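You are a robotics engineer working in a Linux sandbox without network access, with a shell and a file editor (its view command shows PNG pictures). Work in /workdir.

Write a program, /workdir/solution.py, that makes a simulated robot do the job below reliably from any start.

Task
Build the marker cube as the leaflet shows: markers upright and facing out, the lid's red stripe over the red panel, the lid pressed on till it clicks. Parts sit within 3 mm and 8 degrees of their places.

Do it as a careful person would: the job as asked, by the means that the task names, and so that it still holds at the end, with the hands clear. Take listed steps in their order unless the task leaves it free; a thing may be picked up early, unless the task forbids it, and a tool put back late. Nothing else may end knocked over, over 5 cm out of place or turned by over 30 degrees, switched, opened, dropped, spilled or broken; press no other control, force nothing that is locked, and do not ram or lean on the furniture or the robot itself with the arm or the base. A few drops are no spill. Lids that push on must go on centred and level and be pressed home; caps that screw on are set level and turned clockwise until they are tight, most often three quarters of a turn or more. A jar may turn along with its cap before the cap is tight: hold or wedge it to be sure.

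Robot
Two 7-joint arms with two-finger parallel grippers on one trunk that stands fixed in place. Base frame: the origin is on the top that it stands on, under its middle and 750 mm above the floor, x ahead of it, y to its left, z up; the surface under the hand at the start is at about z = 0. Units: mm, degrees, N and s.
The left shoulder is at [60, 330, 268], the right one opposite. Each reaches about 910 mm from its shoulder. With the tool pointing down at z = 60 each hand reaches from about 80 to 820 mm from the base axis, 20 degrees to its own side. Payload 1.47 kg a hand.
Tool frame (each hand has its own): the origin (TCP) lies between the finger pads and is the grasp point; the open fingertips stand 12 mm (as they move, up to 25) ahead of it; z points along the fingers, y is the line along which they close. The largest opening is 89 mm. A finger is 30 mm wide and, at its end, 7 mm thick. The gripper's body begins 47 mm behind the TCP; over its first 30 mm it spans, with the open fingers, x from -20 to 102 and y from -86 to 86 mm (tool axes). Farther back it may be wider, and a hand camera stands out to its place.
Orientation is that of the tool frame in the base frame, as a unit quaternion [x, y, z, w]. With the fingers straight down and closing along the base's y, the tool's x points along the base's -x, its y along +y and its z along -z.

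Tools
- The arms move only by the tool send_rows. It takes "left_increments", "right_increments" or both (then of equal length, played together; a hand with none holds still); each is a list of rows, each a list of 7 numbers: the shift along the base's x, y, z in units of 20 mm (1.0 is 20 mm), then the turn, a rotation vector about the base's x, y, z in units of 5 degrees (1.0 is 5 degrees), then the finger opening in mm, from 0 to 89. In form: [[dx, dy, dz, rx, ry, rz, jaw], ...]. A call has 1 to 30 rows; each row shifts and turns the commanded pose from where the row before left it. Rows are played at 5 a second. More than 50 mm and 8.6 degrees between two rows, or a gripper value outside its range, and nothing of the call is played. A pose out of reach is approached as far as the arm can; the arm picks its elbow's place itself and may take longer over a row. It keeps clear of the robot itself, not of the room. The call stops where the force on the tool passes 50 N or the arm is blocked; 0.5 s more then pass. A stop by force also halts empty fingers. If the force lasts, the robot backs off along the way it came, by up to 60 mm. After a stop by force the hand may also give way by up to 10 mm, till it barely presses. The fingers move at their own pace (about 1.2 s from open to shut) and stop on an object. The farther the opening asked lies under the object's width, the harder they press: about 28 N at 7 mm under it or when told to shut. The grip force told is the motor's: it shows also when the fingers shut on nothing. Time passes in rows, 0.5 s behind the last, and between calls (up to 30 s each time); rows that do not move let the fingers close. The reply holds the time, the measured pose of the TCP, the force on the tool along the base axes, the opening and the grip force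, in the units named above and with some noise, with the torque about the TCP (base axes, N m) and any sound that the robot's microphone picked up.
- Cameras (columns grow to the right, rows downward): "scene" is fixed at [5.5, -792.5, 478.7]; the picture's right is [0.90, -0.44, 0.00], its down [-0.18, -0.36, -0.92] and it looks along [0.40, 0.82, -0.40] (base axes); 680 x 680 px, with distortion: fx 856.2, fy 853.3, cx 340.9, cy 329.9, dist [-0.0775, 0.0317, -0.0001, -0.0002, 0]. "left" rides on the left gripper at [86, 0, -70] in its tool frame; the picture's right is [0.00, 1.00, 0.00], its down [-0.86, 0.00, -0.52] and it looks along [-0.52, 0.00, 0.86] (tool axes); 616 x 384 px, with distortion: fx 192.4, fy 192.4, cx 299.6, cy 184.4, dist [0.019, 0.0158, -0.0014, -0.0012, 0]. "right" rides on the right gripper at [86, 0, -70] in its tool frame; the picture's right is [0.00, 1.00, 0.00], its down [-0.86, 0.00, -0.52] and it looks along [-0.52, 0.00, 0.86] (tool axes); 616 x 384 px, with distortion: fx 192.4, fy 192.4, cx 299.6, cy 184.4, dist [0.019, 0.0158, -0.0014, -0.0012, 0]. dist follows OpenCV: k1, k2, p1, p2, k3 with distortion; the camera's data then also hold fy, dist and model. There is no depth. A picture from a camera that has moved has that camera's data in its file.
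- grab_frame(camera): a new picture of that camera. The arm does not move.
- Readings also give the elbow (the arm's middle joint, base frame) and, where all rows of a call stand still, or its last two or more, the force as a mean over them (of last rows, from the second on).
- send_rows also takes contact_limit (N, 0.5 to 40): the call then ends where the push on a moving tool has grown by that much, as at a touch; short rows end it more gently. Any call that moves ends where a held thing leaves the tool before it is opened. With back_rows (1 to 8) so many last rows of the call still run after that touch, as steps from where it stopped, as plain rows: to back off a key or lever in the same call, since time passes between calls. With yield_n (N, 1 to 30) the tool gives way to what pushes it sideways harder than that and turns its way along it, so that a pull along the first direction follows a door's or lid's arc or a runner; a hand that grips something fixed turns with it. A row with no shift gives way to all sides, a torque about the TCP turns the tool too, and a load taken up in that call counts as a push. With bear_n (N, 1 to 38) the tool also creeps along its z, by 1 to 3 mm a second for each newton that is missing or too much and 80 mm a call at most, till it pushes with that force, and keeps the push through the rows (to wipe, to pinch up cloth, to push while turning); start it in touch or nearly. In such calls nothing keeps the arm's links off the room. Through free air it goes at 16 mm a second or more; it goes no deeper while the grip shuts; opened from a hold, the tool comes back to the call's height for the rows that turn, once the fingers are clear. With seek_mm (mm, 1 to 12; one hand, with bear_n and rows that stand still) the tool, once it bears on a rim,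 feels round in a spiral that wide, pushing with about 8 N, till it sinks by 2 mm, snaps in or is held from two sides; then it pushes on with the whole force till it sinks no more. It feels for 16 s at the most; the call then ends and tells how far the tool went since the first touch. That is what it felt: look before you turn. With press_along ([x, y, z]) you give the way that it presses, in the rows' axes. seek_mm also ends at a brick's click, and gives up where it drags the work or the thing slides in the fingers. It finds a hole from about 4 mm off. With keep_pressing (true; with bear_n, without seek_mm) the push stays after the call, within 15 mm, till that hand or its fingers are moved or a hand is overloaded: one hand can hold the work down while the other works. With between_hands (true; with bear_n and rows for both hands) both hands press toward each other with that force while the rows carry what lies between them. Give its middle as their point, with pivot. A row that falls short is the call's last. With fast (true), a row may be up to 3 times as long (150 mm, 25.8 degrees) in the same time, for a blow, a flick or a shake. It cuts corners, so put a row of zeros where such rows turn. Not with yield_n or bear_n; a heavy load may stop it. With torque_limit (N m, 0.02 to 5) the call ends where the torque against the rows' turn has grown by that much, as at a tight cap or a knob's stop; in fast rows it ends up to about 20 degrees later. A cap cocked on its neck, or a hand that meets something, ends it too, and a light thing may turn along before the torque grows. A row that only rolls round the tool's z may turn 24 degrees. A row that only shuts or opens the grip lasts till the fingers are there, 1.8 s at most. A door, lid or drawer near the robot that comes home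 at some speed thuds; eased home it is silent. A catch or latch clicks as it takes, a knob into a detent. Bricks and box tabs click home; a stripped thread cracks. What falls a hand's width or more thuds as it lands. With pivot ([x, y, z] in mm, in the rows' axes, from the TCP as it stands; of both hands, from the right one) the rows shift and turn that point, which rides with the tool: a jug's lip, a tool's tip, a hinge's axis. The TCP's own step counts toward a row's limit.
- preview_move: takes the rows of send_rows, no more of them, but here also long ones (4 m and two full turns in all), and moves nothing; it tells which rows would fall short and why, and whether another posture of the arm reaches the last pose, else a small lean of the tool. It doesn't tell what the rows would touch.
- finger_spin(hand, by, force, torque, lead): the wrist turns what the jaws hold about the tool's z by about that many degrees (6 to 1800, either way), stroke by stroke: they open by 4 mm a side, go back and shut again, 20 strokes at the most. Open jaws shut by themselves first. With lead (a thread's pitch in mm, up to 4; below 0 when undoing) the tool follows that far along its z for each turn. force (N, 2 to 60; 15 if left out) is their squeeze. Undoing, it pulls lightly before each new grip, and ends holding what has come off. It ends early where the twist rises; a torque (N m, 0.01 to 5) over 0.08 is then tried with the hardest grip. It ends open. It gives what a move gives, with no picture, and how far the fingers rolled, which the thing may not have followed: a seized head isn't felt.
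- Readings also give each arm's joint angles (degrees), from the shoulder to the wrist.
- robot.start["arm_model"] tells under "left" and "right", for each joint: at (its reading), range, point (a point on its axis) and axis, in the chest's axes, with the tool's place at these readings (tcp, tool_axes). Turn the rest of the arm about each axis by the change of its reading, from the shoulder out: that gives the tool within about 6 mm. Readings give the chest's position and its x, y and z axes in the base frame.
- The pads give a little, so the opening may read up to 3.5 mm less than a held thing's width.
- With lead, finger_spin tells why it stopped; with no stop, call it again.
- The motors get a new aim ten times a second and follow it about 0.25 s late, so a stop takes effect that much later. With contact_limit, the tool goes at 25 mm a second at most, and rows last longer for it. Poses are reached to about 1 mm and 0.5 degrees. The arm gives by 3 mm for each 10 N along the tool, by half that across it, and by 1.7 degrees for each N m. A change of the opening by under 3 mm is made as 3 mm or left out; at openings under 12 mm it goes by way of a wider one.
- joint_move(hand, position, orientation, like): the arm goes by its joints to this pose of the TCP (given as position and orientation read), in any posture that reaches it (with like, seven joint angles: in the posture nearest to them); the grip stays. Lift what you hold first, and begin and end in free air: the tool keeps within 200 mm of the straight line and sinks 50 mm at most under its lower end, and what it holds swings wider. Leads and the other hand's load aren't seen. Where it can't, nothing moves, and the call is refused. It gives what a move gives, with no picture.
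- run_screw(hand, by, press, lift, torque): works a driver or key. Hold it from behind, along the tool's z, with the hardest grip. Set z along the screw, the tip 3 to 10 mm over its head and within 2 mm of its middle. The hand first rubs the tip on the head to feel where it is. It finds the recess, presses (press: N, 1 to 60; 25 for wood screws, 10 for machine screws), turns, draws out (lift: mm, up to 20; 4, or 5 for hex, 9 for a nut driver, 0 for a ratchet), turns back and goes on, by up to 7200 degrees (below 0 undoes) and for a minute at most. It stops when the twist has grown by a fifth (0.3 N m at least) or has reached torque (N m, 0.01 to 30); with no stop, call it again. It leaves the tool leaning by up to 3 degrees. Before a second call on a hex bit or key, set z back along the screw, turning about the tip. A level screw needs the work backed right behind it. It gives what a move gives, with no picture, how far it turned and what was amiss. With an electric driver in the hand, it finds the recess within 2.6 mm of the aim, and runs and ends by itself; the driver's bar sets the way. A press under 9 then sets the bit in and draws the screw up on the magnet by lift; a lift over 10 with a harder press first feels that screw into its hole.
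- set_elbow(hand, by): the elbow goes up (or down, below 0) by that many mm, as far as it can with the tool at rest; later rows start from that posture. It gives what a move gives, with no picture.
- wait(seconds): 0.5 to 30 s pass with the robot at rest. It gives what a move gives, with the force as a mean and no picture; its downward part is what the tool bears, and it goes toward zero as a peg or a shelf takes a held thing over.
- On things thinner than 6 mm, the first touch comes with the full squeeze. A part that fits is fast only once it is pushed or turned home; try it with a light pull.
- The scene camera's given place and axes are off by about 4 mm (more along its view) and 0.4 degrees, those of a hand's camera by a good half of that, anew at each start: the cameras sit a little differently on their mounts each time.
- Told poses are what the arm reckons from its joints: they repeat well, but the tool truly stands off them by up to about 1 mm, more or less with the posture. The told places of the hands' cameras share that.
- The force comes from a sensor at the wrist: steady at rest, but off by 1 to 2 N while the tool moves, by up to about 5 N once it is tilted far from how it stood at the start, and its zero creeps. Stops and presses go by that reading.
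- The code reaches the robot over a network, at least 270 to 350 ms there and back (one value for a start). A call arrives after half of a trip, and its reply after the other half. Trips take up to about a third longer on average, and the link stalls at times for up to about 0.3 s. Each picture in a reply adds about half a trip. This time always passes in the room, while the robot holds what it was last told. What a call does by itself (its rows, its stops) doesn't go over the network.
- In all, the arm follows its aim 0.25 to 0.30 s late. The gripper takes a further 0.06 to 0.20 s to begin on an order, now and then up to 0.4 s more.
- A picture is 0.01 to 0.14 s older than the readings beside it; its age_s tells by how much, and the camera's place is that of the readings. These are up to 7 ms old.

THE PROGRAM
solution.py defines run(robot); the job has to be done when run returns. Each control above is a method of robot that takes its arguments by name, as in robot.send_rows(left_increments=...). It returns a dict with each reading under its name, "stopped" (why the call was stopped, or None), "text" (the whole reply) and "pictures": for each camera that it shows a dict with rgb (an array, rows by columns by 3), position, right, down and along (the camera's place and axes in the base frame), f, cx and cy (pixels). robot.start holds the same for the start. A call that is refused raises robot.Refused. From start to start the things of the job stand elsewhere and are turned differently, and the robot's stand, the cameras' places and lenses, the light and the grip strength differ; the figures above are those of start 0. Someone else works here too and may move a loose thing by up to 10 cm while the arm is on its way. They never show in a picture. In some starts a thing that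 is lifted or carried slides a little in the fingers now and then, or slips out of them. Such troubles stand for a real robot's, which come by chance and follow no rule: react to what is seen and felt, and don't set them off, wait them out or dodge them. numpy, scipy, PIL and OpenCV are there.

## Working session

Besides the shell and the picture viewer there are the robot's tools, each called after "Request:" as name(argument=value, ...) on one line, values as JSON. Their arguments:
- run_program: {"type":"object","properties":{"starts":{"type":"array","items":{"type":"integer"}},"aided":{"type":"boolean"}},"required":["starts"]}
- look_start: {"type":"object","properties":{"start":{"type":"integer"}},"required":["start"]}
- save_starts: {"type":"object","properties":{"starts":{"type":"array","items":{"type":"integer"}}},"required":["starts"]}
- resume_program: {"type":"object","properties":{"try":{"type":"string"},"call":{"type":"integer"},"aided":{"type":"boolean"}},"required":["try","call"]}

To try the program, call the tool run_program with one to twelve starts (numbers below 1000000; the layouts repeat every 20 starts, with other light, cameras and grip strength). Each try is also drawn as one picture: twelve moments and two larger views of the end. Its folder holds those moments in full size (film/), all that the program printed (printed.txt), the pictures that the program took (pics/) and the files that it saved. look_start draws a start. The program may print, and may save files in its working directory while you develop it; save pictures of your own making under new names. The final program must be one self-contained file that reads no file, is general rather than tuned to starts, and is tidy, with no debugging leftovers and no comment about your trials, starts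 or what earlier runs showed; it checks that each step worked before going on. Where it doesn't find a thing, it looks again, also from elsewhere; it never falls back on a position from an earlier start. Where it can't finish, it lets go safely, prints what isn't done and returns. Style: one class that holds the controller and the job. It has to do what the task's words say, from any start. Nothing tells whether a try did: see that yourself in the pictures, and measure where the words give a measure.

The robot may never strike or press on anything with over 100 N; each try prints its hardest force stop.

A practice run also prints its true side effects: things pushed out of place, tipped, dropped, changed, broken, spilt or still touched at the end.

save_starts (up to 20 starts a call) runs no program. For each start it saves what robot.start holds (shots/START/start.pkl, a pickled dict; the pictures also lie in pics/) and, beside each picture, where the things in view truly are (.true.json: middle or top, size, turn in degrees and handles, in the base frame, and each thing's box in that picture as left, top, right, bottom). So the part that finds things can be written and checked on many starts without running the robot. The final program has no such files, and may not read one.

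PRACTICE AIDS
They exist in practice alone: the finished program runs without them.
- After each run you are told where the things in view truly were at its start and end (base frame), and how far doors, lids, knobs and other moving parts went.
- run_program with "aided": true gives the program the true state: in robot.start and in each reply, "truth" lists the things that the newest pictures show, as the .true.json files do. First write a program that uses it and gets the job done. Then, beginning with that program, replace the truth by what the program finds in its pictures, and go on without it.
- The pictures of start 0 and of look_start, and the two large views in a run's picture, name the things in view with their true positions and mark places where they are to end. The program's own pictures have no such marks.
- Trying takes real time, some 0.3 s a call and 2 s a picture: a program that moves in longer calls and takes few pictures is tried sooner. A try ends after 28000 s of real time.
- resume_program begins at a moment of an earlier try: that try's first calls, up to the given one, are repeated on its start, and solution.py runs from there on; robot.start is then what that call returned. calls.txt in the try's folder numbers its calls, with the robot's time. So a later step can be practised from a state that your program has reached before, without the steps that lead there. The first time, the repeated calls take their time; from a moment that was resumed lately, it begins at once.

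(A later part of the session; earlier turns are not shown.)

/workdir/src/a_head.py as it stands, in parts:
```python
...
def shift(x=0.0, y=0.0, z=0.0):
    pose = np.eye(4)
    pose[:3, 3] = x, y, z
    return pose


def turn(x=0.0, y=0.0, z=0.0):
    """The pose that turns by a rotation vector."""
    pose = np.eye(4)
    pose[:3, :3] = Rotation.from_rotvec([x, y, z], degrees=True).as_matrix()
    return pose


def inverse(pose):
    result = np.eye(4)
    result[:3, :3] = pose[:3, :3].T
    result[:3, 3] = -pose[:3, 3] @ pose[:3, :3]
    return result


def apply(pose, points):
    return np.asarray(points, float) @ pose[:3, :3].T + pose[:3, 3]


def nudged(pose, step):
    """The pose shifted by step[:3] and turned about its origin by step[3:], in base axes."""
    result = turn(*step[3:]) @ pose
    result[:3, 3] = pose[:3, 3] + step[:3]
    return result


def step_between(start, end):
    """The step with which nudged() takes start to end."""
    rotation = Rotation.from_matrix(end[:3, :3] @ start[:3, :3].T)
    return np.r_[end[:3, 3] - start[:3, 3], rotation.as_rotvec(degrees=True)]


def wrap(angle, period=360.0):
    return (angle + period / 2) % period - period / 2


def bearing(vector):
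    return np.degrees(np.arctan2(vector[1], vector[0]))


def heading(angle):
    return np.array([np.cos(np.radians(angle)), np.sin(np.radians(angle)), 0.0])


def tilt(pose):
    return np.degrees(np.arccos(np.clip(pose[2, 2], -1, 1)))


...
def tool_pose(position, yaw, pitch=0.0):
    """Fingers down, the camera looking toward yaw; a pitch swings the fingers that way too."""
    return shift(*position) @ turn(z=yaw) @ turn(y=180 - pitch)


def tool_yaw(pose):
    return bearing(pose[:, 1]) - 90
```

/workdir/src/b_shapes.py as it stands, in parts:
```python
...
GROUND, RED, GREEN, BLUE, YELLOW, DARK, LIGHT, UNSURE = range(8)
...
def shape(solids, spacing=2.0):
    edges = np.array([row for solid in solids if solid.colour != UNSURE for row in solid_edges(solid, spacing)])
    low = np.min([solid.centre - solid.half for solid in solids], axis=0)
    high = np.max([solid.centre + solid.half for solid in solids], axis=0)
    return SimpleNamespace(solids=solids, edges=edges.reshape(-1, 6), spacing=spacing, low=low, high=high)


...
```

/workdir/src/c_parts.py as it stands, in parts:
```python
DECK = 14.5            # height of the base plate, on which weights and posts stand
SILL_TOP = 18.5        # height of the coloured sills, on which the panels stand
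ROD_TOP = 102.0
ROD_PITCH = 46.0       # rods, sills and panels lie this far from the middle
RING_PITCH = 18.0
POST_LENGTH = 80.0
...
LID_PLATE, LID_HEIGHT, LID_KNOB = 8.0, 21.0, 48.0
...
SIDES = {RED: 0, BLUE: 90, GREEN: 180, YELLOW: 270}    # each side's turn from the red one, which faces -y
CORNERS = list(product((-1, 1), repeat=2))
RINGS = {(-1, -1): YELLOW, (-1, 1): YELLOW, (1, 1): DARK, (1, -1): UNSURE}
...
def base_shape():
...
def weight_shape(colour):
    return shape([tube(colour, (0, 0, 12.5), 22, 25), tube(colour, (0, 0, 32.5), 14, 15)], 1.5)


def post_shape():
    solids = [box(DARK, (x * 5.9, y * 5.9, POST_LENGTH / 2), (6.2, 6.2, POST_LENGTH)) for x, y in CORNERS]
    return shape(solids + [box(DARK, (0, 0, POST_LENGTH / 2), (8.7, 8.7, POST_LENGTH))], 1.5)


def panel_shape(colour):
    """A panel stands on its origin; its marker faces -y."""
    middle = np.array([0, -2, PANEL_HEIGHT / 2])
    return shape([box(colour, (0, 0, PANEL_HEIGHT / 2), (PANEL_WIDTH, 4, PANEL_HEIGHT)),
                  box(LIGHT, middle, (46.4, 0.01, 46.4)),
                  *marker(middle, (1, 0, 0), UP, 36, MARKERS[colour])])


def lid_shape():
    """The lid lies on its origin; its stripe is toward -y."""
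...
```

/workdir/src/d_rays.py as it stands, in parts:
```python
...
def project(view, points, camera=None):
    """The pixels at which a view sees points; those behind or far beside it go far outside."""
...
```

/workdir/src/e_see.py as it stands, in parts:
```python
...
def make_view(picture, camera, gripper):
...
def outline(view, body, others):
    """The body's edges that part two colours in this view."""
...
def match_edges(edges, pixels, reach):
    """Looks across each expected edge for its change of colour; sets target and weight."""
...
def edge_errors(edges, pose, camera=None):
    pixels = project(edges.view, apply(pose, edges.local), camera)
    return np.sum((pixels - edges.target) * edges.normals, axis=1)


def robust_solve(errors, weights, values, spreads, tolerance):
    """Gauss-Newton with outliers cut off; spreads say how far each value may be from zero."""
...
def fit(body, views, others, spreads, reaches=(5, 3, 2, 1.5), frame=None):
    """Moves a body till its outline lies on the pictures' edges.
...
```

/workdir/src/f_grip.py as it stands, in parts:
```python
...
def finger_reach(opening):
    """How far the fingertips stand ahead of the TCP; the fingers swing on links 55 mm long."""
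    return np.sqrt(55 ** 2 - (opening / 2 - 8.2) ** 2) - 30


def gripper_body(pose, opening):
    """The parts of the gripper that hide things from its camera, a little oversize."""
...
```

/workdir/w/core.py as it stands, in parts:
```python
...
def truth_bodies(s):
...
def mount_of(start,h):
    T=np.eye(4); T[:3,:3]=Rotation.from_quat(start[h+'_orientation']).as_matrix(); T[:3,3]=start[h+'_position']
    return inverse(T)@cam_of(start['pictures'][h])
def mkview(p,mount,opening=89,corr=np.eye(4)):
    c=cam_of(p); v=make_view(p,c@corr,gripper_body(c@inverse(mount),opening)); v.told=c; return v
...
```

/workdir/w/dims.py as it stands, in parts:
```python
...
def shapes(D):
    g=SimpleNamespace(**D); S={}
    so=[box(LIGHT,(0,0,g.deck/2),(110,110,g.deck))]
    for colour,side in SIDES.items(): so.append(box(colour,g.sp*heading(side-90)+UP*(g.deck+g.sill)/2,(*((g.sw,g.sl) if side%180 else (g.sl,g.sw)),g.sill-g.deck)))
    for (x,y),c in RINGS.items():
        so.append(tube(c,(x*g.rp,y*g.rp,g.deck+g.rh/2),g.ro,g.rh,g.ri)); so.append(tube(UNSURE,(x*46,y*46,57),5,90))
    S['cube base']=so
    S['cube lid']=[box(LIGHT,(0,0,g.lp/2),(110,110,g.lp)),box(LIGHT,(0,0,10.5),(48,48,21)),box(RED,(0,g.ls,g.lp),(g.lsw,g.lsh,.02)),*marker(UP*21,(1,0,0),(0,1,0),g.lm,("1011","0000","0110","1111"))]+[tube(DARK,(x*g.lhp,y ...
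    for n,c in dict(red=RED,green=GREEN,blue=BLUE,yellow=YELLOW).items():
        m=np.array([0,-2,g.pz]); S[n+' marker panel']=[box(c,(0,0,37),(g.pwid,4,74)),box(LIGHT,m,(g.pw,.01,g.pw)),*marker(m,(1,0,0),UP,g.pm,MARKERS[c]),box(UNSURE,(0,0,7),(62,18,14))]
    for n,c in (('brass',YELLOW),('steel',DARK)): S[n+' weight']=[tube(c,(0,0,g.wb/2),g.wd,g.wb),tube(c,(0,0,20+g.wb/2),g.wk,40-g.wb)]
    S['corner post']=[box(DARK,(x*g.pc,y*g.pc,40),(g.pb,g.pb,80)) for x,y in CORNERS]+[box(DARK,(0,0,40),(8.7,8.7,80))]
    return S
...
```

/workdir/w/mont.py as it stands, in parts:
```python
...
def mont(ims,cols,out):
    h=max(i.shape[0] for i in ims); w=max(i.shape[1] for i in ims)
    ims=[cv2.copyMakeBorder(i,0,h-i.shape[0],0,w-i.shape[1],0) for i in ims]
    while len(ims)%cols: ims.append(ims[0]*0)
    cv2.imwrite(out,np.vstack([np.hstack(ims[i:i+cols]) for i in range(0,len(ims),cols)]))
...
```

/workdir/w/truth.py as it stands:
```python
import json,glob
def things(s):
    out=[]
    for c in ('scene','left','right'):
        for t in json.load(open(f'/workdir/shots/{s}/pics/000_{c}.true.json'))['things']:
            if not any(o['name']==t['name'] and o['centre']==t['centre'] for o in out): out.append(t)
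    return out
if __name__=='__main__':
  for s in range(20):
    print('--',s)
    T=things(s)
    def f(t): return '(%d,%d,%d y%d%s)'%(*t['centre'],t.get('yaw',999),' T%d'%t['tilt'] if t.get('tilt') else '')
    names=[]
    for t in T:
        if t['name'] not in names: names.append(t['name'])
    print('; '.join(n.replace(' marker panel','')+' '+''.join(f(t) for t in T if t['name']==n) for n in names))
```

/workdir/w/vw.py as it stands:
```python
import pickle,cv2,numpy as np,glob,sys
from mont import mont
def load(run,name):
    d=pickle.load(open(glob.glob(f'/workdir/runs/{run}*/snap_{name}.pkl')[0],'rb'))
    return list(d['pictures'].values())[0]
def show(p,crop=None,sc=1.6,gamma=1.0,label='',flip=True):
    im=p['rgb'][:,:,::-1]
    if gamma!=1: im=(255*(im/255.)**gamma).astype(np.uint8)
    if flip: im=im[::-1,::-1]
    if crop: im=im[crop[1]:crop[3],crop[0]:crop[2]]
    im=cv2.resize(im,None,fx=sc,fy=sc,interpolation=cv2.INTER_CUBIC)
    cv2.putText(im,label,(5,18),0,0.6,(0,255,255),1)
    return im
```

View /tmp/a.png

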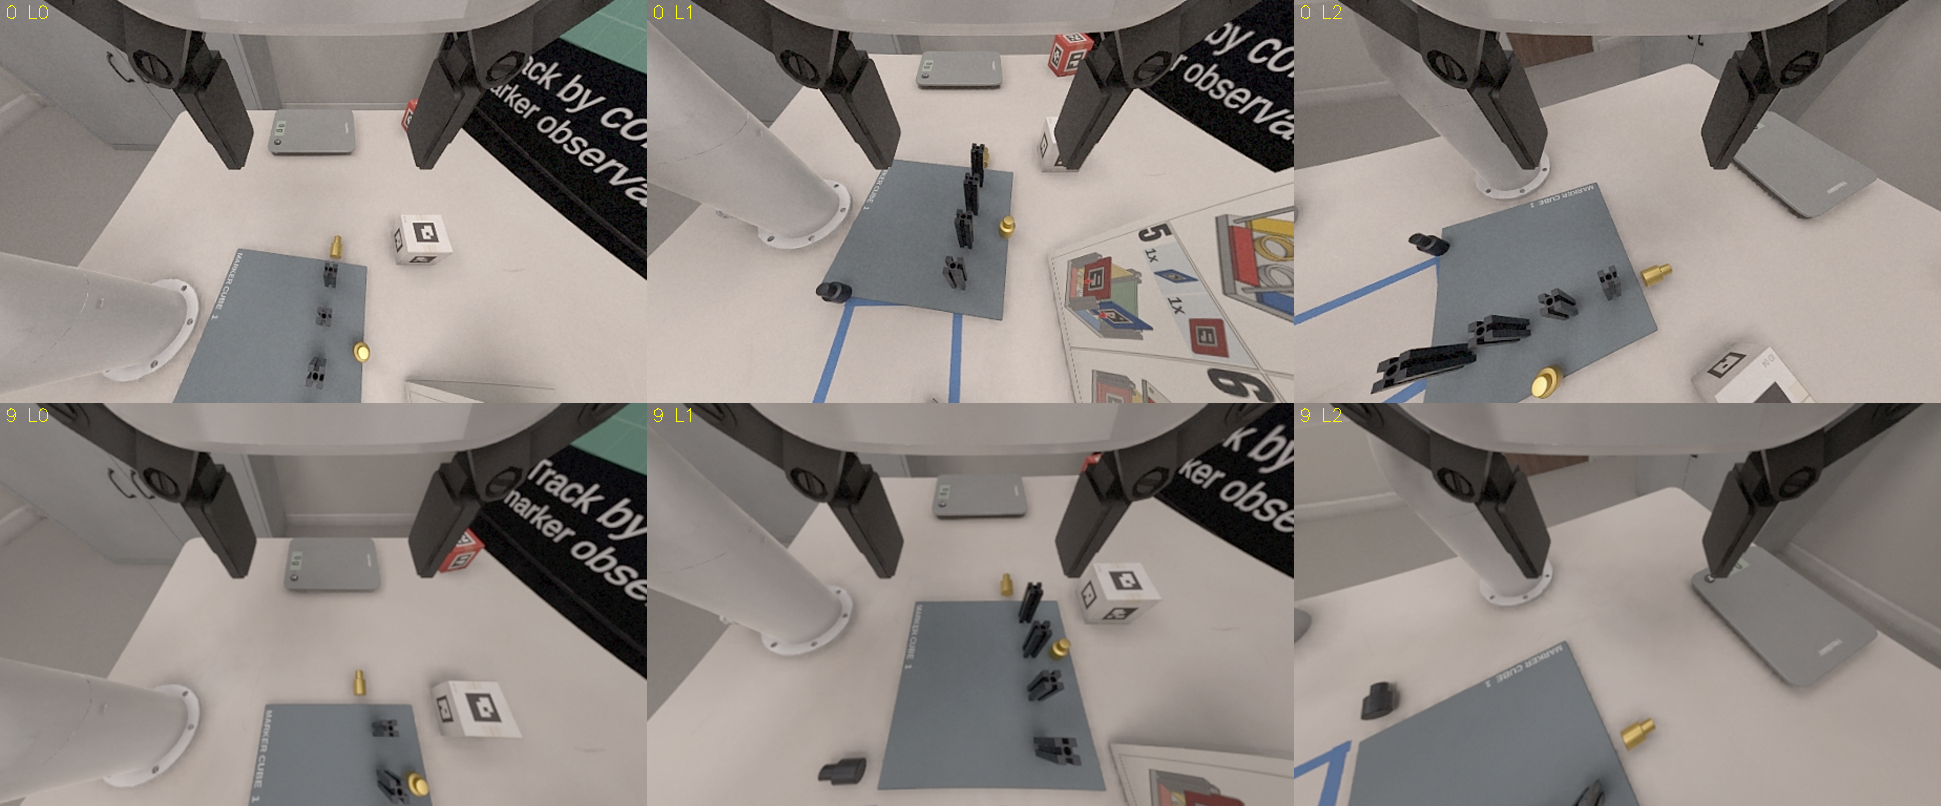

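```bash
cd /workdir/w; cat > cmap.py <<'E'
from core import *
def cimg(v):
    m=np.concatenate(v.maps,-1)
    pal=np.array([[0,0,0],[0,0,255],[0,255,0],[255,0,0],[0,255,255],[255,0,255],[70,70,70],[0,0,0]],float)
    return np.clip(m@pal,0,255).astype(np.uint8)[::-1,::-1].copy()
if __name__=='__main__':
  ims=[]
  for s,n in ((0,'L1'),(9,'L1'),(25,'R0'),(3,'R1'),(14,'R2'),(50,'R3')):
    st=pickle.load(open(glob.glob(f'/workdir/runs/004_start{s}/start.pkl')[0],'rb'))
    p=load(f'004_start{s}/',n) if 0 else list(pickle.load(open(f'/workdir/runs/004_start{s}/snap_{n}.pkl','rb'))['pictures'].values())[0]
    v=mkview(p,mount_of(st,'left' if n[0]=='L' else 'right'))
    ims+=[show(p,sc=0.8,gamma=0.6,label=f'{s} {n}'),cv2.resize(cimg(v),None,fx=.8,fy=.8)]
  mont(ims,4,'/tmp/a.png')
E
python cmap.py
```

```text
(no output)
```

View /tmp/a.png

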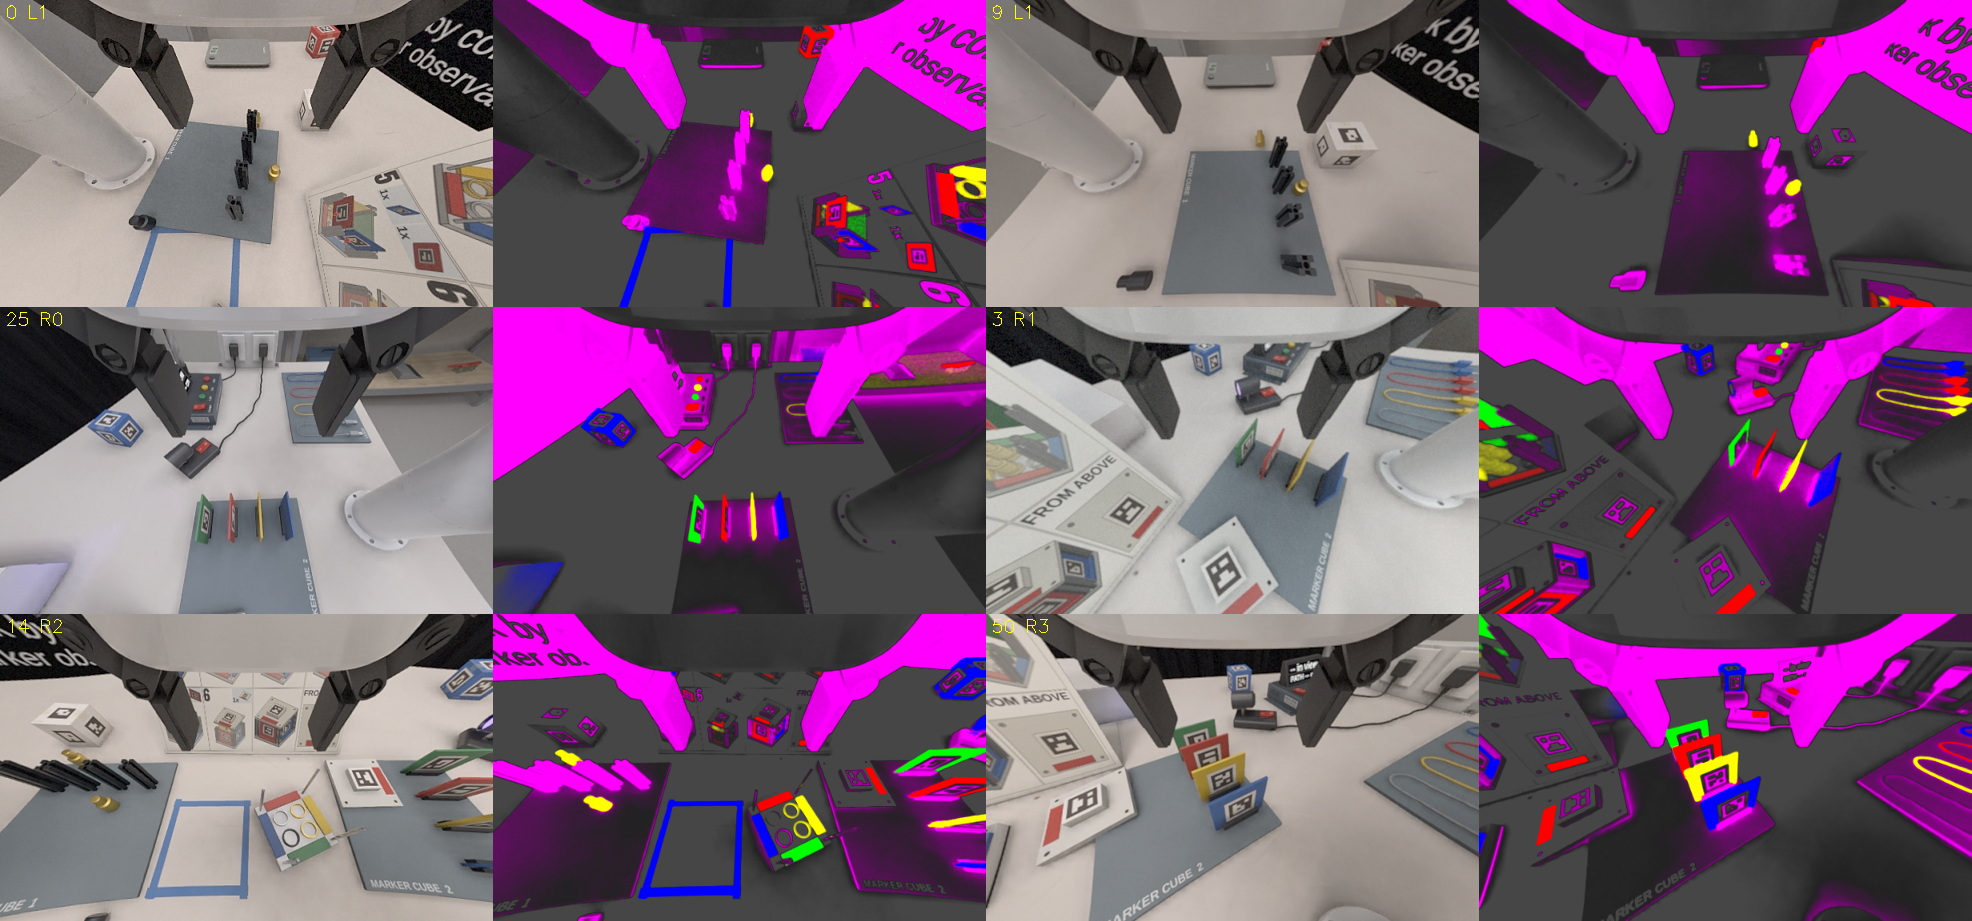

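```bash
cd /workdir; python - <<'E'
import pickle
st=pickle.load(open('shots/0/start.pkl','rb'))
print(st.keys()); print(st['arm_model']['left'])
print({k:(v if k!='rgb' else v.shape) for k,v in st['pictures']['left'].items()})
E
ls runs runs/004_start0 runs/004_start0/film; cat runs/004_start0/calls.txt | head -8 | cut -c1-300
```

```text
dict_keys(['stopped', 'text', 'time', 'left_position', 'left_orientation', 'left_ft_force', 'left_torque', 'left_opening', 'left_grasp_force', 'left_joint angles', 'left_elbow', 'right_position', 'right_orientation', 'right_ft_force', 'right_torque', 'right_opening', 'right_grasp_force', 'right_joint angles', 'right_elbow', 'chest position', 'chest axes', 'pictures', 'arm_model'])
{'at': [37.12, -22.74, -15.56, 121.92, -6.0, 80.11, -156.19], 'range': [[-175.0, 175.0], [-116.0, 118.0], [-175.0, 175.0], [-3.0, 181.0], [-175.0, 175.0], [-95.0, 178.0], [-175.0, 175.0]], 'point': [[60.0, 330.0, 0.0], [60.0, 330.0, 0.0], [-30.3, 398.4, 270.3], [15.4, 381.4, 289.8], [339.6, 247.6, 307.0], [339.6, 247.6, 307.0], [409.1, 216.9, 210.0]], 'axis': [[0.0, 0.0, -1.0], [0.6035, 0.7973, 0.0], [0.3082, -0.2333, -0.9223], [0.3842, 0.9174, -0.1037], [-0.9016, 0.397, 0.1716], [0.4028, 0.9153, -0.0008], [0.0002, 0.0008, 1.0]], 'slides': [False, False, False, False, False, False, False], 'tcp': [409.1, 216.8, 60.2], 'tool_axes': [[-1.0, -0.001, 0.0002], [-0.001, 1.0, -0.0008], [-0.0002, -0.0008, -1.0]]}
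{'position': array([323.1, 218.2, 399.4]), 'right': array([-0.001 ,  1.    , -0.0019]), 'down': array([0.8561, 0.0019, 0.5169]), 'along': array([ 0.5169, -0.001 , -0.8561]), 'f': 192.4, 'cx': 299.6, 'cy': 184.4, 'fy': 192.4, 'dist': array([ 0.019 ,  0.0158, -0.0014, -0.0012,  0.    ]), 'model': 'radial', 'age_s': 0.087, 'rgb': (384, 616, 3)}
runs:
002_start0
003_start0
004_start0
004_start14
004_start15
004_start25
004_start3
004_start50
004_start6
004_start9
005_start1

runs/004_start0:
calls.txt
film
film.png
pics
printed.txt
snap_L0.pkl
snap_L1.pkl
snap_L2.pkl
snap_R0.pkl
snap_R1.pkl
snap_R2.pkl
snap_R3.pkl
solution.py
start.pkl

runs/004_start0/film:
00_0s.png
01_7s.png
02_13s.png
03_18s.png
04_25s.png
05_30s.png
06_30s.png
07_35s.png
08_41s.png
09_46s.png
10_52s.png
11_54s.png
1 1.0 s send_rows
2 2.2 s send_rows
3 4.3 s joint_move
4 7.0 s joint_move
5 7.3 s grab_frame
6 7.8 s grab_frame
7 10.0 s send_rows
8 10.3 s grab_frame
```

```bash
cd /workdir; cat >> src/b_shapes.py <<'E'

def placed(solids, pose):
    """Copies of solids at a pose that is turned by quarter turns about z."""
    return [SimpleNamespace(colour=solid.colour, centre=apply(pose, solid.centre), bore=solid.bore,
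                            half=abs(pose[:3, :3]) @ solid.half) for solid in solids]

E
cat >> src/e_see.py <<'E'

def fit_camera(body, views, others):
    """The correction of the camera's place that makes views of a level body agree, and the body's pose."""
    told = [view.camera for view in views]
    values, spreads = np.zeros(12), np.array([3, 3, 3, 0.3, 0.3, 0.3, 10, 10, 0, 0, 0, 10])

    def errors(step):
        return np.concatenate([edge_errors(edges, nudged(body.pose, step[6:]), camera @ nudged(np.eye(4), step[:6]))
                               for edges, camera in zip(found, told)])

    for reach in (6, 4, 3, 2, 1.5):
        moved = SimpleNamespace(shape=body.shape, pose=nudged(body.pose, values[6:]))
        found = [outline(view, moved, others) for view in views]
        for edges in found:
            match_edges(edges, project(edges.view, apply(moved.pose, edges.local)), reach)
        weights = np.concatenate([edges.weight for edges in found])
        values = robust_solve(errors, weights, values, spreads, 0.6 * reach)
        for view, camera in zip(views, told):
            view.camera = camera @ nudged(np.eye(4), values[:6])
    score = np.mean((weights > 0.2) & (abs(errors(values)) < 1))
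    return nudged(np.eye(4), values[:6]), nudged(body.pose, values[6:]), score

E
cat > src/m_arm.py <<'E'

# ---------------------------------------------------------------- the controller and the job

class CubeBuilder:
    def __init__(self, robot):
        self.robot, self.reading = robot, robot.start
        self.jaw = {hand: 89.0 for hand in HANDS}
        self.mount = {hand: inverse(self.pose(hand)) @ told_camera(robot.start["pictures"][hand]) for hand in HANDS}
        self.correction = {hand: np.eye(4) for hand in HANDS}
        self.base, self.parts = make_base(), make_parts()

    # ------------------------------------------------------------ moving

    def pose(self, hand):
        pose = shift(*self.reading[f"{hand}_position"])
        pose[:3, :3] = Rotation.from_quat(self.reading[f"{hand}_orientation"]).as_matrix()
        return pose

    def opening(self, hand):
        return self.reading[f"{hand}_opening"]

    def rows(self, hand, poses, pace):
        rows, last = [], self.pose(hand)
        for pose in poses:
            step = step_between(last, pose)
            count = int(max(np.linalg.norm(step[:3]) / pace, np.linalg.norm(step[3:]) / 8.2)) + 1
            rows += [[*(step[:3] / count / 20).tolist(), *(step[3:] / count / 5).tolist(), self.jaw[hand]]] * count
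            last = pose
        return rows

    def move(self, hand, *poses, pace=35.0, **options):
        """Moves along straight lines through the poses; says whether nothing stopped the hand."""
        rows = self.rows(hand, poses, pace)
        for first in range(0, len(rows), 30):
            self.reading = self.robot.send_rows(**{f"{hand}_increments": rows[first:first + 30]}, **options)
            log_move(self, hand, poses[-1], options)  #dev
            if self.reading["stopped"]:
                return False
        return True

    def grip(self, hand, opening):
        self.jaw[hand] = float(opening)
        self.reading = self.robot.send_rows(**{f"{hand}_increments": [[0] * 6 + [self.jaw[hand]]]})
        log_move(self, hand, self.pose(hand), 'grip')  #dev

    def travel(self, hand, goal, height=TRAVEL_HEIGHT):
        return self.move(hand, *route(hand, self.pose(hand), goal, height))

    def unwind(self, hand, goal):
        """Goes to a pose high over the table in the arm's natural posture, elbow up."""
        side = 1 if hand == "left" else -1
        like = [-side * azimuth(hand, goal), -20, 0, 130, 0, 70, side * twist(hand, goal)]
        self.reading = self.robot.joint_move(hand=hand, position=goal[:3, 3].tolist(), like=[float(a) for a in like],
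                                             orientation=Rotation.from_matrix(goal[:3, :3]).as_quat().tolist())
        log_move(self, hand, goal, 'joint')  #dev

    # ------------------------------------------------------------ looking

    def look(self, hand):
        picture = self.robot.grab_frame(camera=hand)["pictures"][hand]
        tool = told_camera(picture) @ inverse(self.mount[hand])
        view = make_view(picture, told_camera(picture) @ self.correction[hand], gripper_body(tool, self.opening(hand)))
        log_view(self, hand, view, picture)  #dev
        return view

    def bodies(self, besides=None):
        loose = [part for part in self.parts if part.pose is not None and not part.mounted]
        return [body for body in [self.base, *loose] if body is not besides and body.pose is not None]

    def calibrate(self, hand):
        """Looks at the base from four sides to find where the hand's camera truly sits."""
        middle = self.base.pose[:3, 3]
        views = []
        for angle, back, height in ((-120, 60, 175), (-40, 10, 140), (40, 60, 140), (120, 10, 175)):
            yaw = azimuth(hand, self.base.pose) + 180 + angle
            self.travel(hand, tool_pose(middle + back * heading(yaw) + height * UP, yaw), 140)
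            views.append(self.look(hand))
        correction, self.base.pose, score = fit_camera(self.base, views, self.bodies(self.base))
        self.correction[hand] = self.correction[hand] @ correction
        log('calibrate', hand, step_between(np.eye(4), self.correction[hand]), P(self.base.pose), score)  #dev
E
cat > src/h_plan.py <<'E'

# ---------------------------------------------------------------- the arms

HANDS = ("left", "right")
SHOULDERS = {"left": np.array([60.0, 330.0, 268.0]), "right": np.array([60.0, -330.0, 268.0])}
TRAVEL_HEIGHT = 160.0
REST = {"left": tool_pose((330, 400, 300), 90), "right": tool_pose((330, -330, 300), -90)}


def azimuth(hand, pose):
    return bearing(pose[:3, 3] - SHOULDERS[hand])


def twist(hand, pose):
    """How far the wrist is rolled from its middle, where the camera is on the side away from the shoulder."""
    return wrap(tool_yaw(pose) - azimuth(hand, pose) - 180)


def raised(pose, height):
    return shift(z=height) @ pose


def route(hand, start, goal, height):
    """Up to a height, across and down, rolling the wrist the way that keeps it off its limit."""
    first, last = (raised(pose, max(0, height - pose[2, 3])) for pose in (start, goal))
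    roll = twist(hand, last) - twist(hand, first)
    leans = [turn(z=-tool_yaw(pose)) @ shift(*-pose[:3, 3]) @ pose for pose in (first, last)]
    count = int(max(abs(roll) / 32, gap(first, last) / 135)) + 1
    poses = [first]
    for share in np.arange(1, count + 1) / count:
        place = shift(*(first[:3, 3] * (1 - share) + last[:3, 3] * share))
        yaw = azimuth(hand, place) + 180 + twist(hand, first) + share * roll
        poses.append(place @ turn(z=yaw) @ nudged(leans[0], share * step_between(*leans)))
    return poses[first[2, 3] < start[2, 3] + 0.5:] + [goal] * (last[2, 3] > goal[2, 3] + 0.5)

E
cat >> src/d_rays.py <<'E'

def told_camera(picture):
    pose = shift(*picture["position"])
    pose[:3, :3] = Rotation.from_matrix(np.array([picture[axis] for axis in ("right", "down", "along")]).T).as_matrix()
    return pose

E
cat >> src/c_parts.py <<'E'

NAMES = {RED: "red", GREEN: "green", BLUE: "blue", YELLOW: "yellow"}

# How each kind of part is handled: the width at which it is gripped, the fingertips' height over its foot,
# the opening to come down with, the turns of the hand that fit it, and how far over its seat it first meets the cube.
KINDS = {"weight": SimpleNamespace(width=14, tips=26.5, opening=28, turns=range(0, 360, 15), entry=6),
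         "post": SimpleNamespace(width=18, tips=52, opening=32, turns=range(0, 360, 90), entry=ROD_TOP - DECK),
         "panel": SimpleNamespace(width=4, tips=46, opening=22, turns=(0, 180), entry=DECK + POST_LENGTH - SILL_TOP),
         "lid": SimpleNamespace(width=LID_KNOB, tips=LID_PLATE + 1.5, opening=66, turns=range(0, 360, 90), entry=8)}


def make_base():
    return SimpleNamespace(name="base", kind="base", colour=None, shape=base_shape(), pose=None)


def make_part(name, kind, colour, part_shape):
    return SimpleNamespace(name=name, kind=kind, colour=colour, shape=part_shape, pose=None, mounted=False)


def make_parts():
    """The parts in the order in which they go in."""
    return [make_part("brass weight", "weight", YELLOW, weight_shape(YELLOW)),
            make_part("brass weight", "weight", YELLOW, weight_shape(YELLOW)),
            make_part("steel weight", "weight", DARK, weight_shape(DARK)),
            *(make_part("corner post", "post", DARK, post_shape()) for _ in CORNERS),
            *(make_part(f"{NAMES[colour]} panel", "panel", colour, panel_shape(colour))
              for colour in (YELLOW, GREEN, BLUE, RED)),
            make_part("lid", "lid", None, lid_shape())]


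def seats(part):
    """The poses in the base at which a part may sit."""
    if part.kind == "weight":
        return [shift(x * RING_PITCH, y * RING_PITCH, DECK) for (x, y), ring in RINGS.items() if ring == part.colour]
    if part.kind == "post":
        return [shift(x * ROD_PITCH, y * ROD_PITCH, DECK) for x, y in CORNERS]
    if part.kind == "panel":
        return [turn(z=SIDES[part.colour]) @ shift(0, -ROD_PITCH, SILL_TOP)]
    return [shift(z=DECK + POST_LENGTH)]

E
cat > w/devhead.py <<'E'
import pickle as _pk, time as _time
np.set_printoptions(precision=2,suppress=True,linewidth=200)
_LOG=[None,0]
def log(*a):
    if _LOG[0] is None: _LOG[0]=open('log.txt','a')
    print(*[round(x,2) if isinstance(x,float) else x for x in a],file=_LOG[0],flush=True)
def P(p):
    if p is None: return None
    return '(%.2f %.2f %.2f y%.1f t%.1f)'%(*p[:3,3],bearing(p[:,0]),tilt(p))
def log_move(s,hand,goal,opt):
    r=s.reading; e=step_between(goal,s.pose(hand))
    log('  mv%d %s t%.0f'%(s.robot.n if hasattr(s.robot,'n') else 0,hand[0],r['time']),np.array(r[hand+'_position']),'y%.0f'%tool_yaw(s.pose(hand)),'e',e.round(1),'F',np.array(r[hand+'_ft_force']),'o',r[hand+'_opening'],r[hand+'_grasp_force'],'J',np.round(r[hand+'_joint angles']).astype(int).tolist(),opt or '',r['stopped'] or '',*[(k,v) for k,v in r.items() if 'sound' in k or 'heard' in k])
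def log_view(s,hand,view,picture):
    _LOG[1]+=1
    _pk.dump(dict(picture=picture,camera=view.camera,tool=view.gripper.pose,opening=s.opening(hand),hand=hand,
        bodies=[(b.name,b.pose,getattr(b,'mounted',0)) for b in [s.base,*s.parts]]),open('v%03d.pkl'%_LOG[1],'wb'))
    log('  view',_LOG[1],hand)
class Counting:
    def __init__(s,r): s.r=r; s.n=0; s.start=r.start; s.Refused=r.Refused
    def __getattr__(s,k):
        f=getattr(s.r,k)
        def g(**kw):
            s.n+=1; r=f(**kw)
            if k!='grab_frame': open('texts.txt','a').write('--%d %s\n%s\n'%(s.n,k,'\n'.join(l for l in r['text'].split('\n') if not l.startswith(('left_','right_','chest','time')))))
            return r
        return g
E
cat > w/build.py <<'E'
import glob,sys,re
src=''.join(open(f).read().rstrip('\n')+'\n\n' for f in sorted(glob.glob('/workdir/src/[a-z]_*.py')))
src=re.sub(r'\n+(\n(?:def |class |# -----))',r'\n\n\1',src)
src=re.sub(r'(# -{64} .*)\n+(def |class )',r'\1\n\n\2',src)
if sys.argv[1]=='final':
    src=''.join(l for l in src.splitlines(True) if not l.rstrip().endswith('#dev')).rstrip('\n')+'\n'
else:
    src+='\n'+open('/workdir/w/devhead.py').read()+'\n'+open(f'/workdir/w/{sys.argv[1]}.py').read()
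open('/workdir/solution.py','w').write(src); compile(src,'s','exec'); print(len(src.splitlines()),'lines')
E
cat > w/x1.py <<'E'
import sys; sys.path.insert(0,'/workdir/w')
def seed(s,layout):
    from core import truth_bodies
    B=truth_bodies(layout); s.base.pose=[b for b in B if b.name=='cube base'][0].pose
    for p in s.parts:
        for b in B:
            if b.name.replace(' marker','').replace('cube ','')==p.name: p.pose=b.pose; B.remove(b); break
def grasp_of(part,yaw):
    k=KINDS[part.kind]; return part.pose@tool_pose((0,0,k.tips+finger_reach(k.width)),yaw)
def pick(s,hand,part,want):
    k=KINDS[part.kind]
    yaw=min(k.turns,key=lambda y:abs(wrap(tool_yaw(grasp_of(part,y))-want)))
    sp=[10,10,1,0,0,0 if part.kind=='weight' else 10]
    g=grasp_of(part,yaw); s.jaw[hand]=89.
    top=part.shape.high[2]-k.tips
    s.travel(hand,raised(g,max(top+10,130-g[2,3]))@shift(x=-70)); v=[s.look(hand)]
    f=fit(part,v,s.bodies(part),sp); part.pose=f.pose; log('fit',part.name,P(f.pose),f.score,f.seen)
    s.jaw[hand]=k.opening
    g=grasp_of(part,yaw); s.move(hand,raised(g,max(top+10,130-g[2,3])),raised(g,top+8)); v.append(s.look(hand))
    f=fit(part,v[1:],s.bodies(part),[10,10,0,0,0,sp[5]]); log('fit1',part.name,P(f.pose),f.score,f.seen)
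    f=fit(part,v,s.bodies(part),sp); part.pose=f.pose; log('fit2',part.name,P(f.pose),f.score,f.seen)
    g=grasp_of(part,yaw); s.move(hand,raised(g,top+2),g,contact_limit=8)
    s.grip(hand,max(0,k.width-10))
    v=s.look(hand); tool=v.gripper.pose
    ideal=inverse(tool_pose((0,0,k.tips+finger_reach(k.width)),yaw)); part.hold=inverse(tool)@part.pose
    log('hold before',step_between(ideal,part.hold)); part.ideal=ideal
    held(s,part,v)
    s.move(hand,raised(g,30),pace=10); s.move(hand,raised(g,115-part.pose[2,3]+10)); held(s,part,s.look(hand))
def held(s,part,v):
    tool=v.gripper.pose; part.pose=tool@part.hold
    f=fit(part,[v],s.bodies(part),[.3,1,1,1,1,1 if part.kind!='weight' else 0],reaches=(3,2,1.5),frame=tool@shift(z=12))
    log('held',step_between(part.ideal,inverse(tool)@f.pose),f.score,f.seen)
    return inverse(tool)@f.pose
def insert(s,hand,part,seat):
    k=KINDS[part.kind]
    hold=part.hold.copy(); d=step_between(part.ideal,hold); d[1]=0; d[3]=0; d[5]=0; hold=nudged(part.ideal,d); part.hold=hold
    turns=[0] if part.kind in('panel','lid') else [0,90,180,270]
    goal=lambda t: s.base.pose@seat@turn(z=t)@inverse(hold)
    if part.kind=='weight':
        y0=tool_yaw(goal(0))-bearing(s.base.pose[:,0]); turns=[t-y0 for t in turns]
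    t=min(turns,key=lambda t:abs(abs(twist(hand,goal(t)))-80))
    over=ROD_TOP+14-seat[2,3]
    s.travel(hand,raised(goal(t),over)@shift(x=-60),goal(t)[2,3]+over); v=[s.look(hand)]; held(s,part,v[-1])
    f=fit(s.base,v,s.bodies(s.base),[10,10,1,0,0,10]); s.base.pose=f.pose; log('base',P(f.pose),f.score,f.seen)
    s.move(hand,raised(goal(t),over),raised(goal(t),k.entry+6)); v.append(s.look(hand)); held(s,part,v[-1])
    f=fit(s.base,v[1:],s.bodies(s.base),[10,10,1,0,0,10]); log('base1',P(f.pose),f.score,f.seen)
    f=fit(s.base,v,s.bodies(s.base),[10,10,1,0,0,10]); s.base.pose=f.pose; log('base2',P(f.pose),f.score,f.seen)
    s.move(hand,raised(goal(t),k.entry+2.5)); s.look(hand)
    ok=s.move(hand,raised(goal(t),-3),contact_limit=6,pace=4)
    log('INSERT',part.name,step_between(goal(t),s.pose(hand)),s.reading['stopped'])
    if part.kind=='lid':
        s.move(hand,s.pose(hand),s.pose(hand),s.pose(hand),bear_n=30); log(s.reading['text'][-600:])
    s.look(hand)
    s.grip(hand,k.opening); s.move(hand,raised(s.pose(hand),max(45,150-s.pose(hand)[2,3])))
    part.mounted=True; part.pose=s.base.pose@seat
    s.base.shape=shape(s.base.shape.solids+placed(part.shape.solids,seat))
    s.look(hand)
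def run(robot):
    s=CubeBuilder(Counting(robot)); seed(s,1)
    for h in HANDS:
        p=s.pose(h); s.move(h,raised(p,340-p[2,3]))
    for h in HANDS: s.unwind(h,REST[h])
    s.calibrate('left'); used=[]
    for part in s.parts:
        hand='left' if part.kind in('weight','post') else 'right'
        if part.name=='yellow panel': s.travel('left',REST['left']); s.calibrate('right')
        seat=[x for x in seats(part) if not any(np.allclose(x,u) for u in used)][0]; used.append(seat)
        log('====',part.name)
        want=90 if hand=='left' else -90
        if part.kind=='weight': want=90 if part.colour==DARK else 180
        if part.kind in('panel','lid'):
            k=KINDS[part.kind]
            def cost(y):
                g=grasp_of(part,y); return max(abs(twist(hand,g)),abs(twist(hand,s.base.pose@seat@inverse(part.pose)@g)))
            want=tool_yaw(grasp_of(part,min(k.turns,key=cost)))
        pick(s,hand,part,want); insert(s,hand,part,seat)
    s.travel('right',REST['right'])
E
python w/build.py x1
```

```text
756 lines
```

Request:
run_program(starts=[1], aided=true)

```text
start 1: the program crashed; ended at 8 s after 4 calls; force stops 0; side effects: none; picture: runs/006_start1/film.png
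truly, at the start (base frame, mm): cube base middle [283.0, -71.0, 51.0], turned 93.0 degrees; brass weight middle [354.0, 236.0, 28.0], turned -71.0 degrees; brass weight middle [319.0, 295.0, 28.0], turned -126.0 degrees; steel weight middle [226.0, 175.0, 28.0], turned -67.0 degrees; corner post middle [400.0, 374.0, 48.0], turned -90.0 degrees; corner post middle [400.0, 318.0, 48.0], turned -90.0 degrees; corner post middle [400.0, 262.0, 48.0], turned -90.0 degrees; corner post middle [400.0, 206.0, 48.0], turned -90.0 degrees; red marker panel middle [370.0, -358.0, 45.0], turned -90.0 degrees; blue marker panel middle [260.0, -358.0, 45.0], turned -90.0 degrees; green marker panel middle [425.0, -358.0, 45.0], turned -90.0 degrees; yellow marker panel middle [315.0, -358.0, 45.0], turned -90.0 degrees; cube lid middle [308.0, -215.0, 19.0], turned -19.0 degrees; leaflet middle [575.0, 0.0, 133.0], turned -90.0 degrees; kitting board middle [340.0, -290.0, 11.0], turned -90.0 degrees; kitting board middle [340.0, 290.0, 10.0], turned -90.0 degrees
truly, at the end (base frame, mm): cube base middle [283.0, -71.0, 51.0], turned 93.0 degrees; brass weight middle [354.0, 236.0, 28.0], turned -71.0 degrees; brass weight middle [319.0, 295.0, 28.0], turned -126.0 degrees; steel weight middle [226.0, 175.0, 28.0], turned -67.0 degrees; corner post middle [400.0, 374.0, 48.0], turned -90.0 degrees; corner post middle [400.0, 318.0, 48.0], turned -90.0 degrees; corner post middle [400.0, 262.0, 48.0], turned -90.0 degrees; corner post middle [400.0, 206.0, 48.0], turned -90.0 degrees; red marker panel middle [370.0, -358.0, 45.0], turned -90.0 degrees; blue marker panel middle [260.0, -358.0, 45.0], turned -90.0 degrees; green marker panel middle [425.0, -358.0, 45.0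], turned -90.0 degrees; yellow marker panel middle [315.0, -358.0, 45.0], turned -90.0 degrees; cube lid middle [308.0, -215.0, 19.0], turned -19.0 degrees; kitting board middle [340.0, -290.0, 11.0], turned -90.0 degrees; kitting board middle [340.0, 290.0, 10.0], turned -90.0 degrees; small white box middle [531.0, 401.0, 34.0], turned -90.0 degrees
Traceback (most recent call last):
  File "solution.py", line 742, in run
    s.calibrate('left'); used=[]
    ~~~~~~~~~~~^^^^^^^^
  File "solution.py", line 646, in calibrate
    self.travel(hand, tool_pose(middle + back * heading(yaw) + height * UP, yaw), 140)
    ~~~~~~~~~~~^^^^^^^^^^^^^^^^^^^^^^^^^^^^^^^^^^^^^^^^^^^^^^^^^^^^^^^^^^^^^^^^^^^^^^^
  File "solution.py", line 617, in travel
    return self.move(hand, *route(hand, self.pose(hand), goal, height))
                            ~~~~~^^^^^^^^^^^^^^^^^^^^^^^^^^^^^^^^^^^^^
  File "solution.py", line 569, in route
    return poses[first[2, 3] < start[2, 3] + 0.5:] + [goal] * (last[2, 3] > goal[2, 3] + 0.5)
           ~~~~~^^^^^^^^^^^^^^^^^^^^^^^^^^^^^^^^^^
TypeError: slice indices must be integers or None or have an __index__ method
```

```bash
cd /workdir; python - <<'E'
s=open('src/h_plan.py').read()
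s=s.replace("    poses = [first]\n","    poses = [first] if first[2, 3] > start[2, 3] + 0.5 else []\n")
s=s.replace("    return poses[first[2, 3] < start[2, 3] + 0.5:] + [goal] * (last[2, 3] > goal[2, 3] + 0.5)","    return [*poses, goal] if last[2, 3] > goal[2, 3] + 0.5 else poses")
open('src/h_plan.py','w').write(s)
E
python w/build.py x1
```

```text
756 lines
```

Request:
run_program(starts=[1], aided=true)

```text
start 1: the program ran to its end; ended at 476 s after 276 calls; force stops 0; side effects: none; picture: runs/007_start1/film.png
truly, at the start (base frame, mm): cube base middle [283.0, -71.0, 51.0], turned 93.0 degrees; brass weight middle [354.0, 236.0, 28.0], turned -71.0 degrees; brass weight middle [319.0, 295.0, 28.0], turned -126.0 degrees; steel weight middle [226.0, 175.0, 28.0], turned -67.0 degrees; corner post middle [400.0, 374.0, 48.0], turned -90.0 degrees; corner post middle [400.0, 318.0, 48.0], turned -90.0 degrees; corner post middle [400.0, 262.0, 48.0], turned -90.0 degrees; corner post middle [400.0, 206.0, 48.0], turned -90.0 degrees; red marker panel middle [370.0, -358.0, 45.0], turned -90.0 degrees; blue marker panel middle [260.0, -358.0, 45.0], turned -90.0 degrees; green marker panel middle [425.0, -358.0, 45.0], turned -90.0 degrees; yellow marker panel middle [315.0, -358.0, 45.0], turned -90.0 degrees; cube lid middle [308.0, -215.0, 19.0], turned -19.0 degrees; leaflet middle [575.0, 0.0, 133.0], turned -90.0 degrees; kitting board middle [340.0, -290.0, 11.0], turned -90.0 degrees; kitting board middle [340.0, 290.0, 10.0], turned -90.0 degrees
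truly, at the end (base frame, mm): cube base middle [282.0, -72.0, 51.0], turned 93.0 degrees; brass weight middle [353.0, 237.0, 28.0], turned -71.0 degrees; brass weight middle [318.0, 294.0, 28.0], turned -127.0 degrees; steel weight middle [269.0, -55.0, 36.0], turned 29.0 degrees; corner post middle [331.0, -117.0, 54.0], turned 0.0 degrees; corner post middle [238.0, -120.0, 54.0], turned 2.0 degrees; corner post middle [326.0, -24.0, 54.0], turned 3.0 degrees; corner post middle [205.0, 0.0, 40.0], turned -11.0 degrees; blue marker panel middle [281.0, -27.0, 56.0], turned -177.0 degrees; green marker panel middle [236.0, -74.0, 56.0], turned -87.0 degrees; yellow marker panel middle [284.0, -118.0, 56.0], turned 3.0 degrees; cube lid middle [282.0, -72.0, 105.0], turned 93.0 degrees; kitting board middle [340.0, -290.0, 11.0], turned -90.0 degrees; kitting board middle [339.0, 290.0, 10.0], turned -90.0 degrees; small white box middle [531.0, 401.0, 34.0], turned -90.0 degrees; violet test lamp middle [486.0, -536.0, 42.0], turned 142.0 degrees
truly, parts that move: test lamp switch turns from -7 (shut) to 7 (open) degrees: 7 at the start, 7 to 7 on the way, 7 at the end
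```

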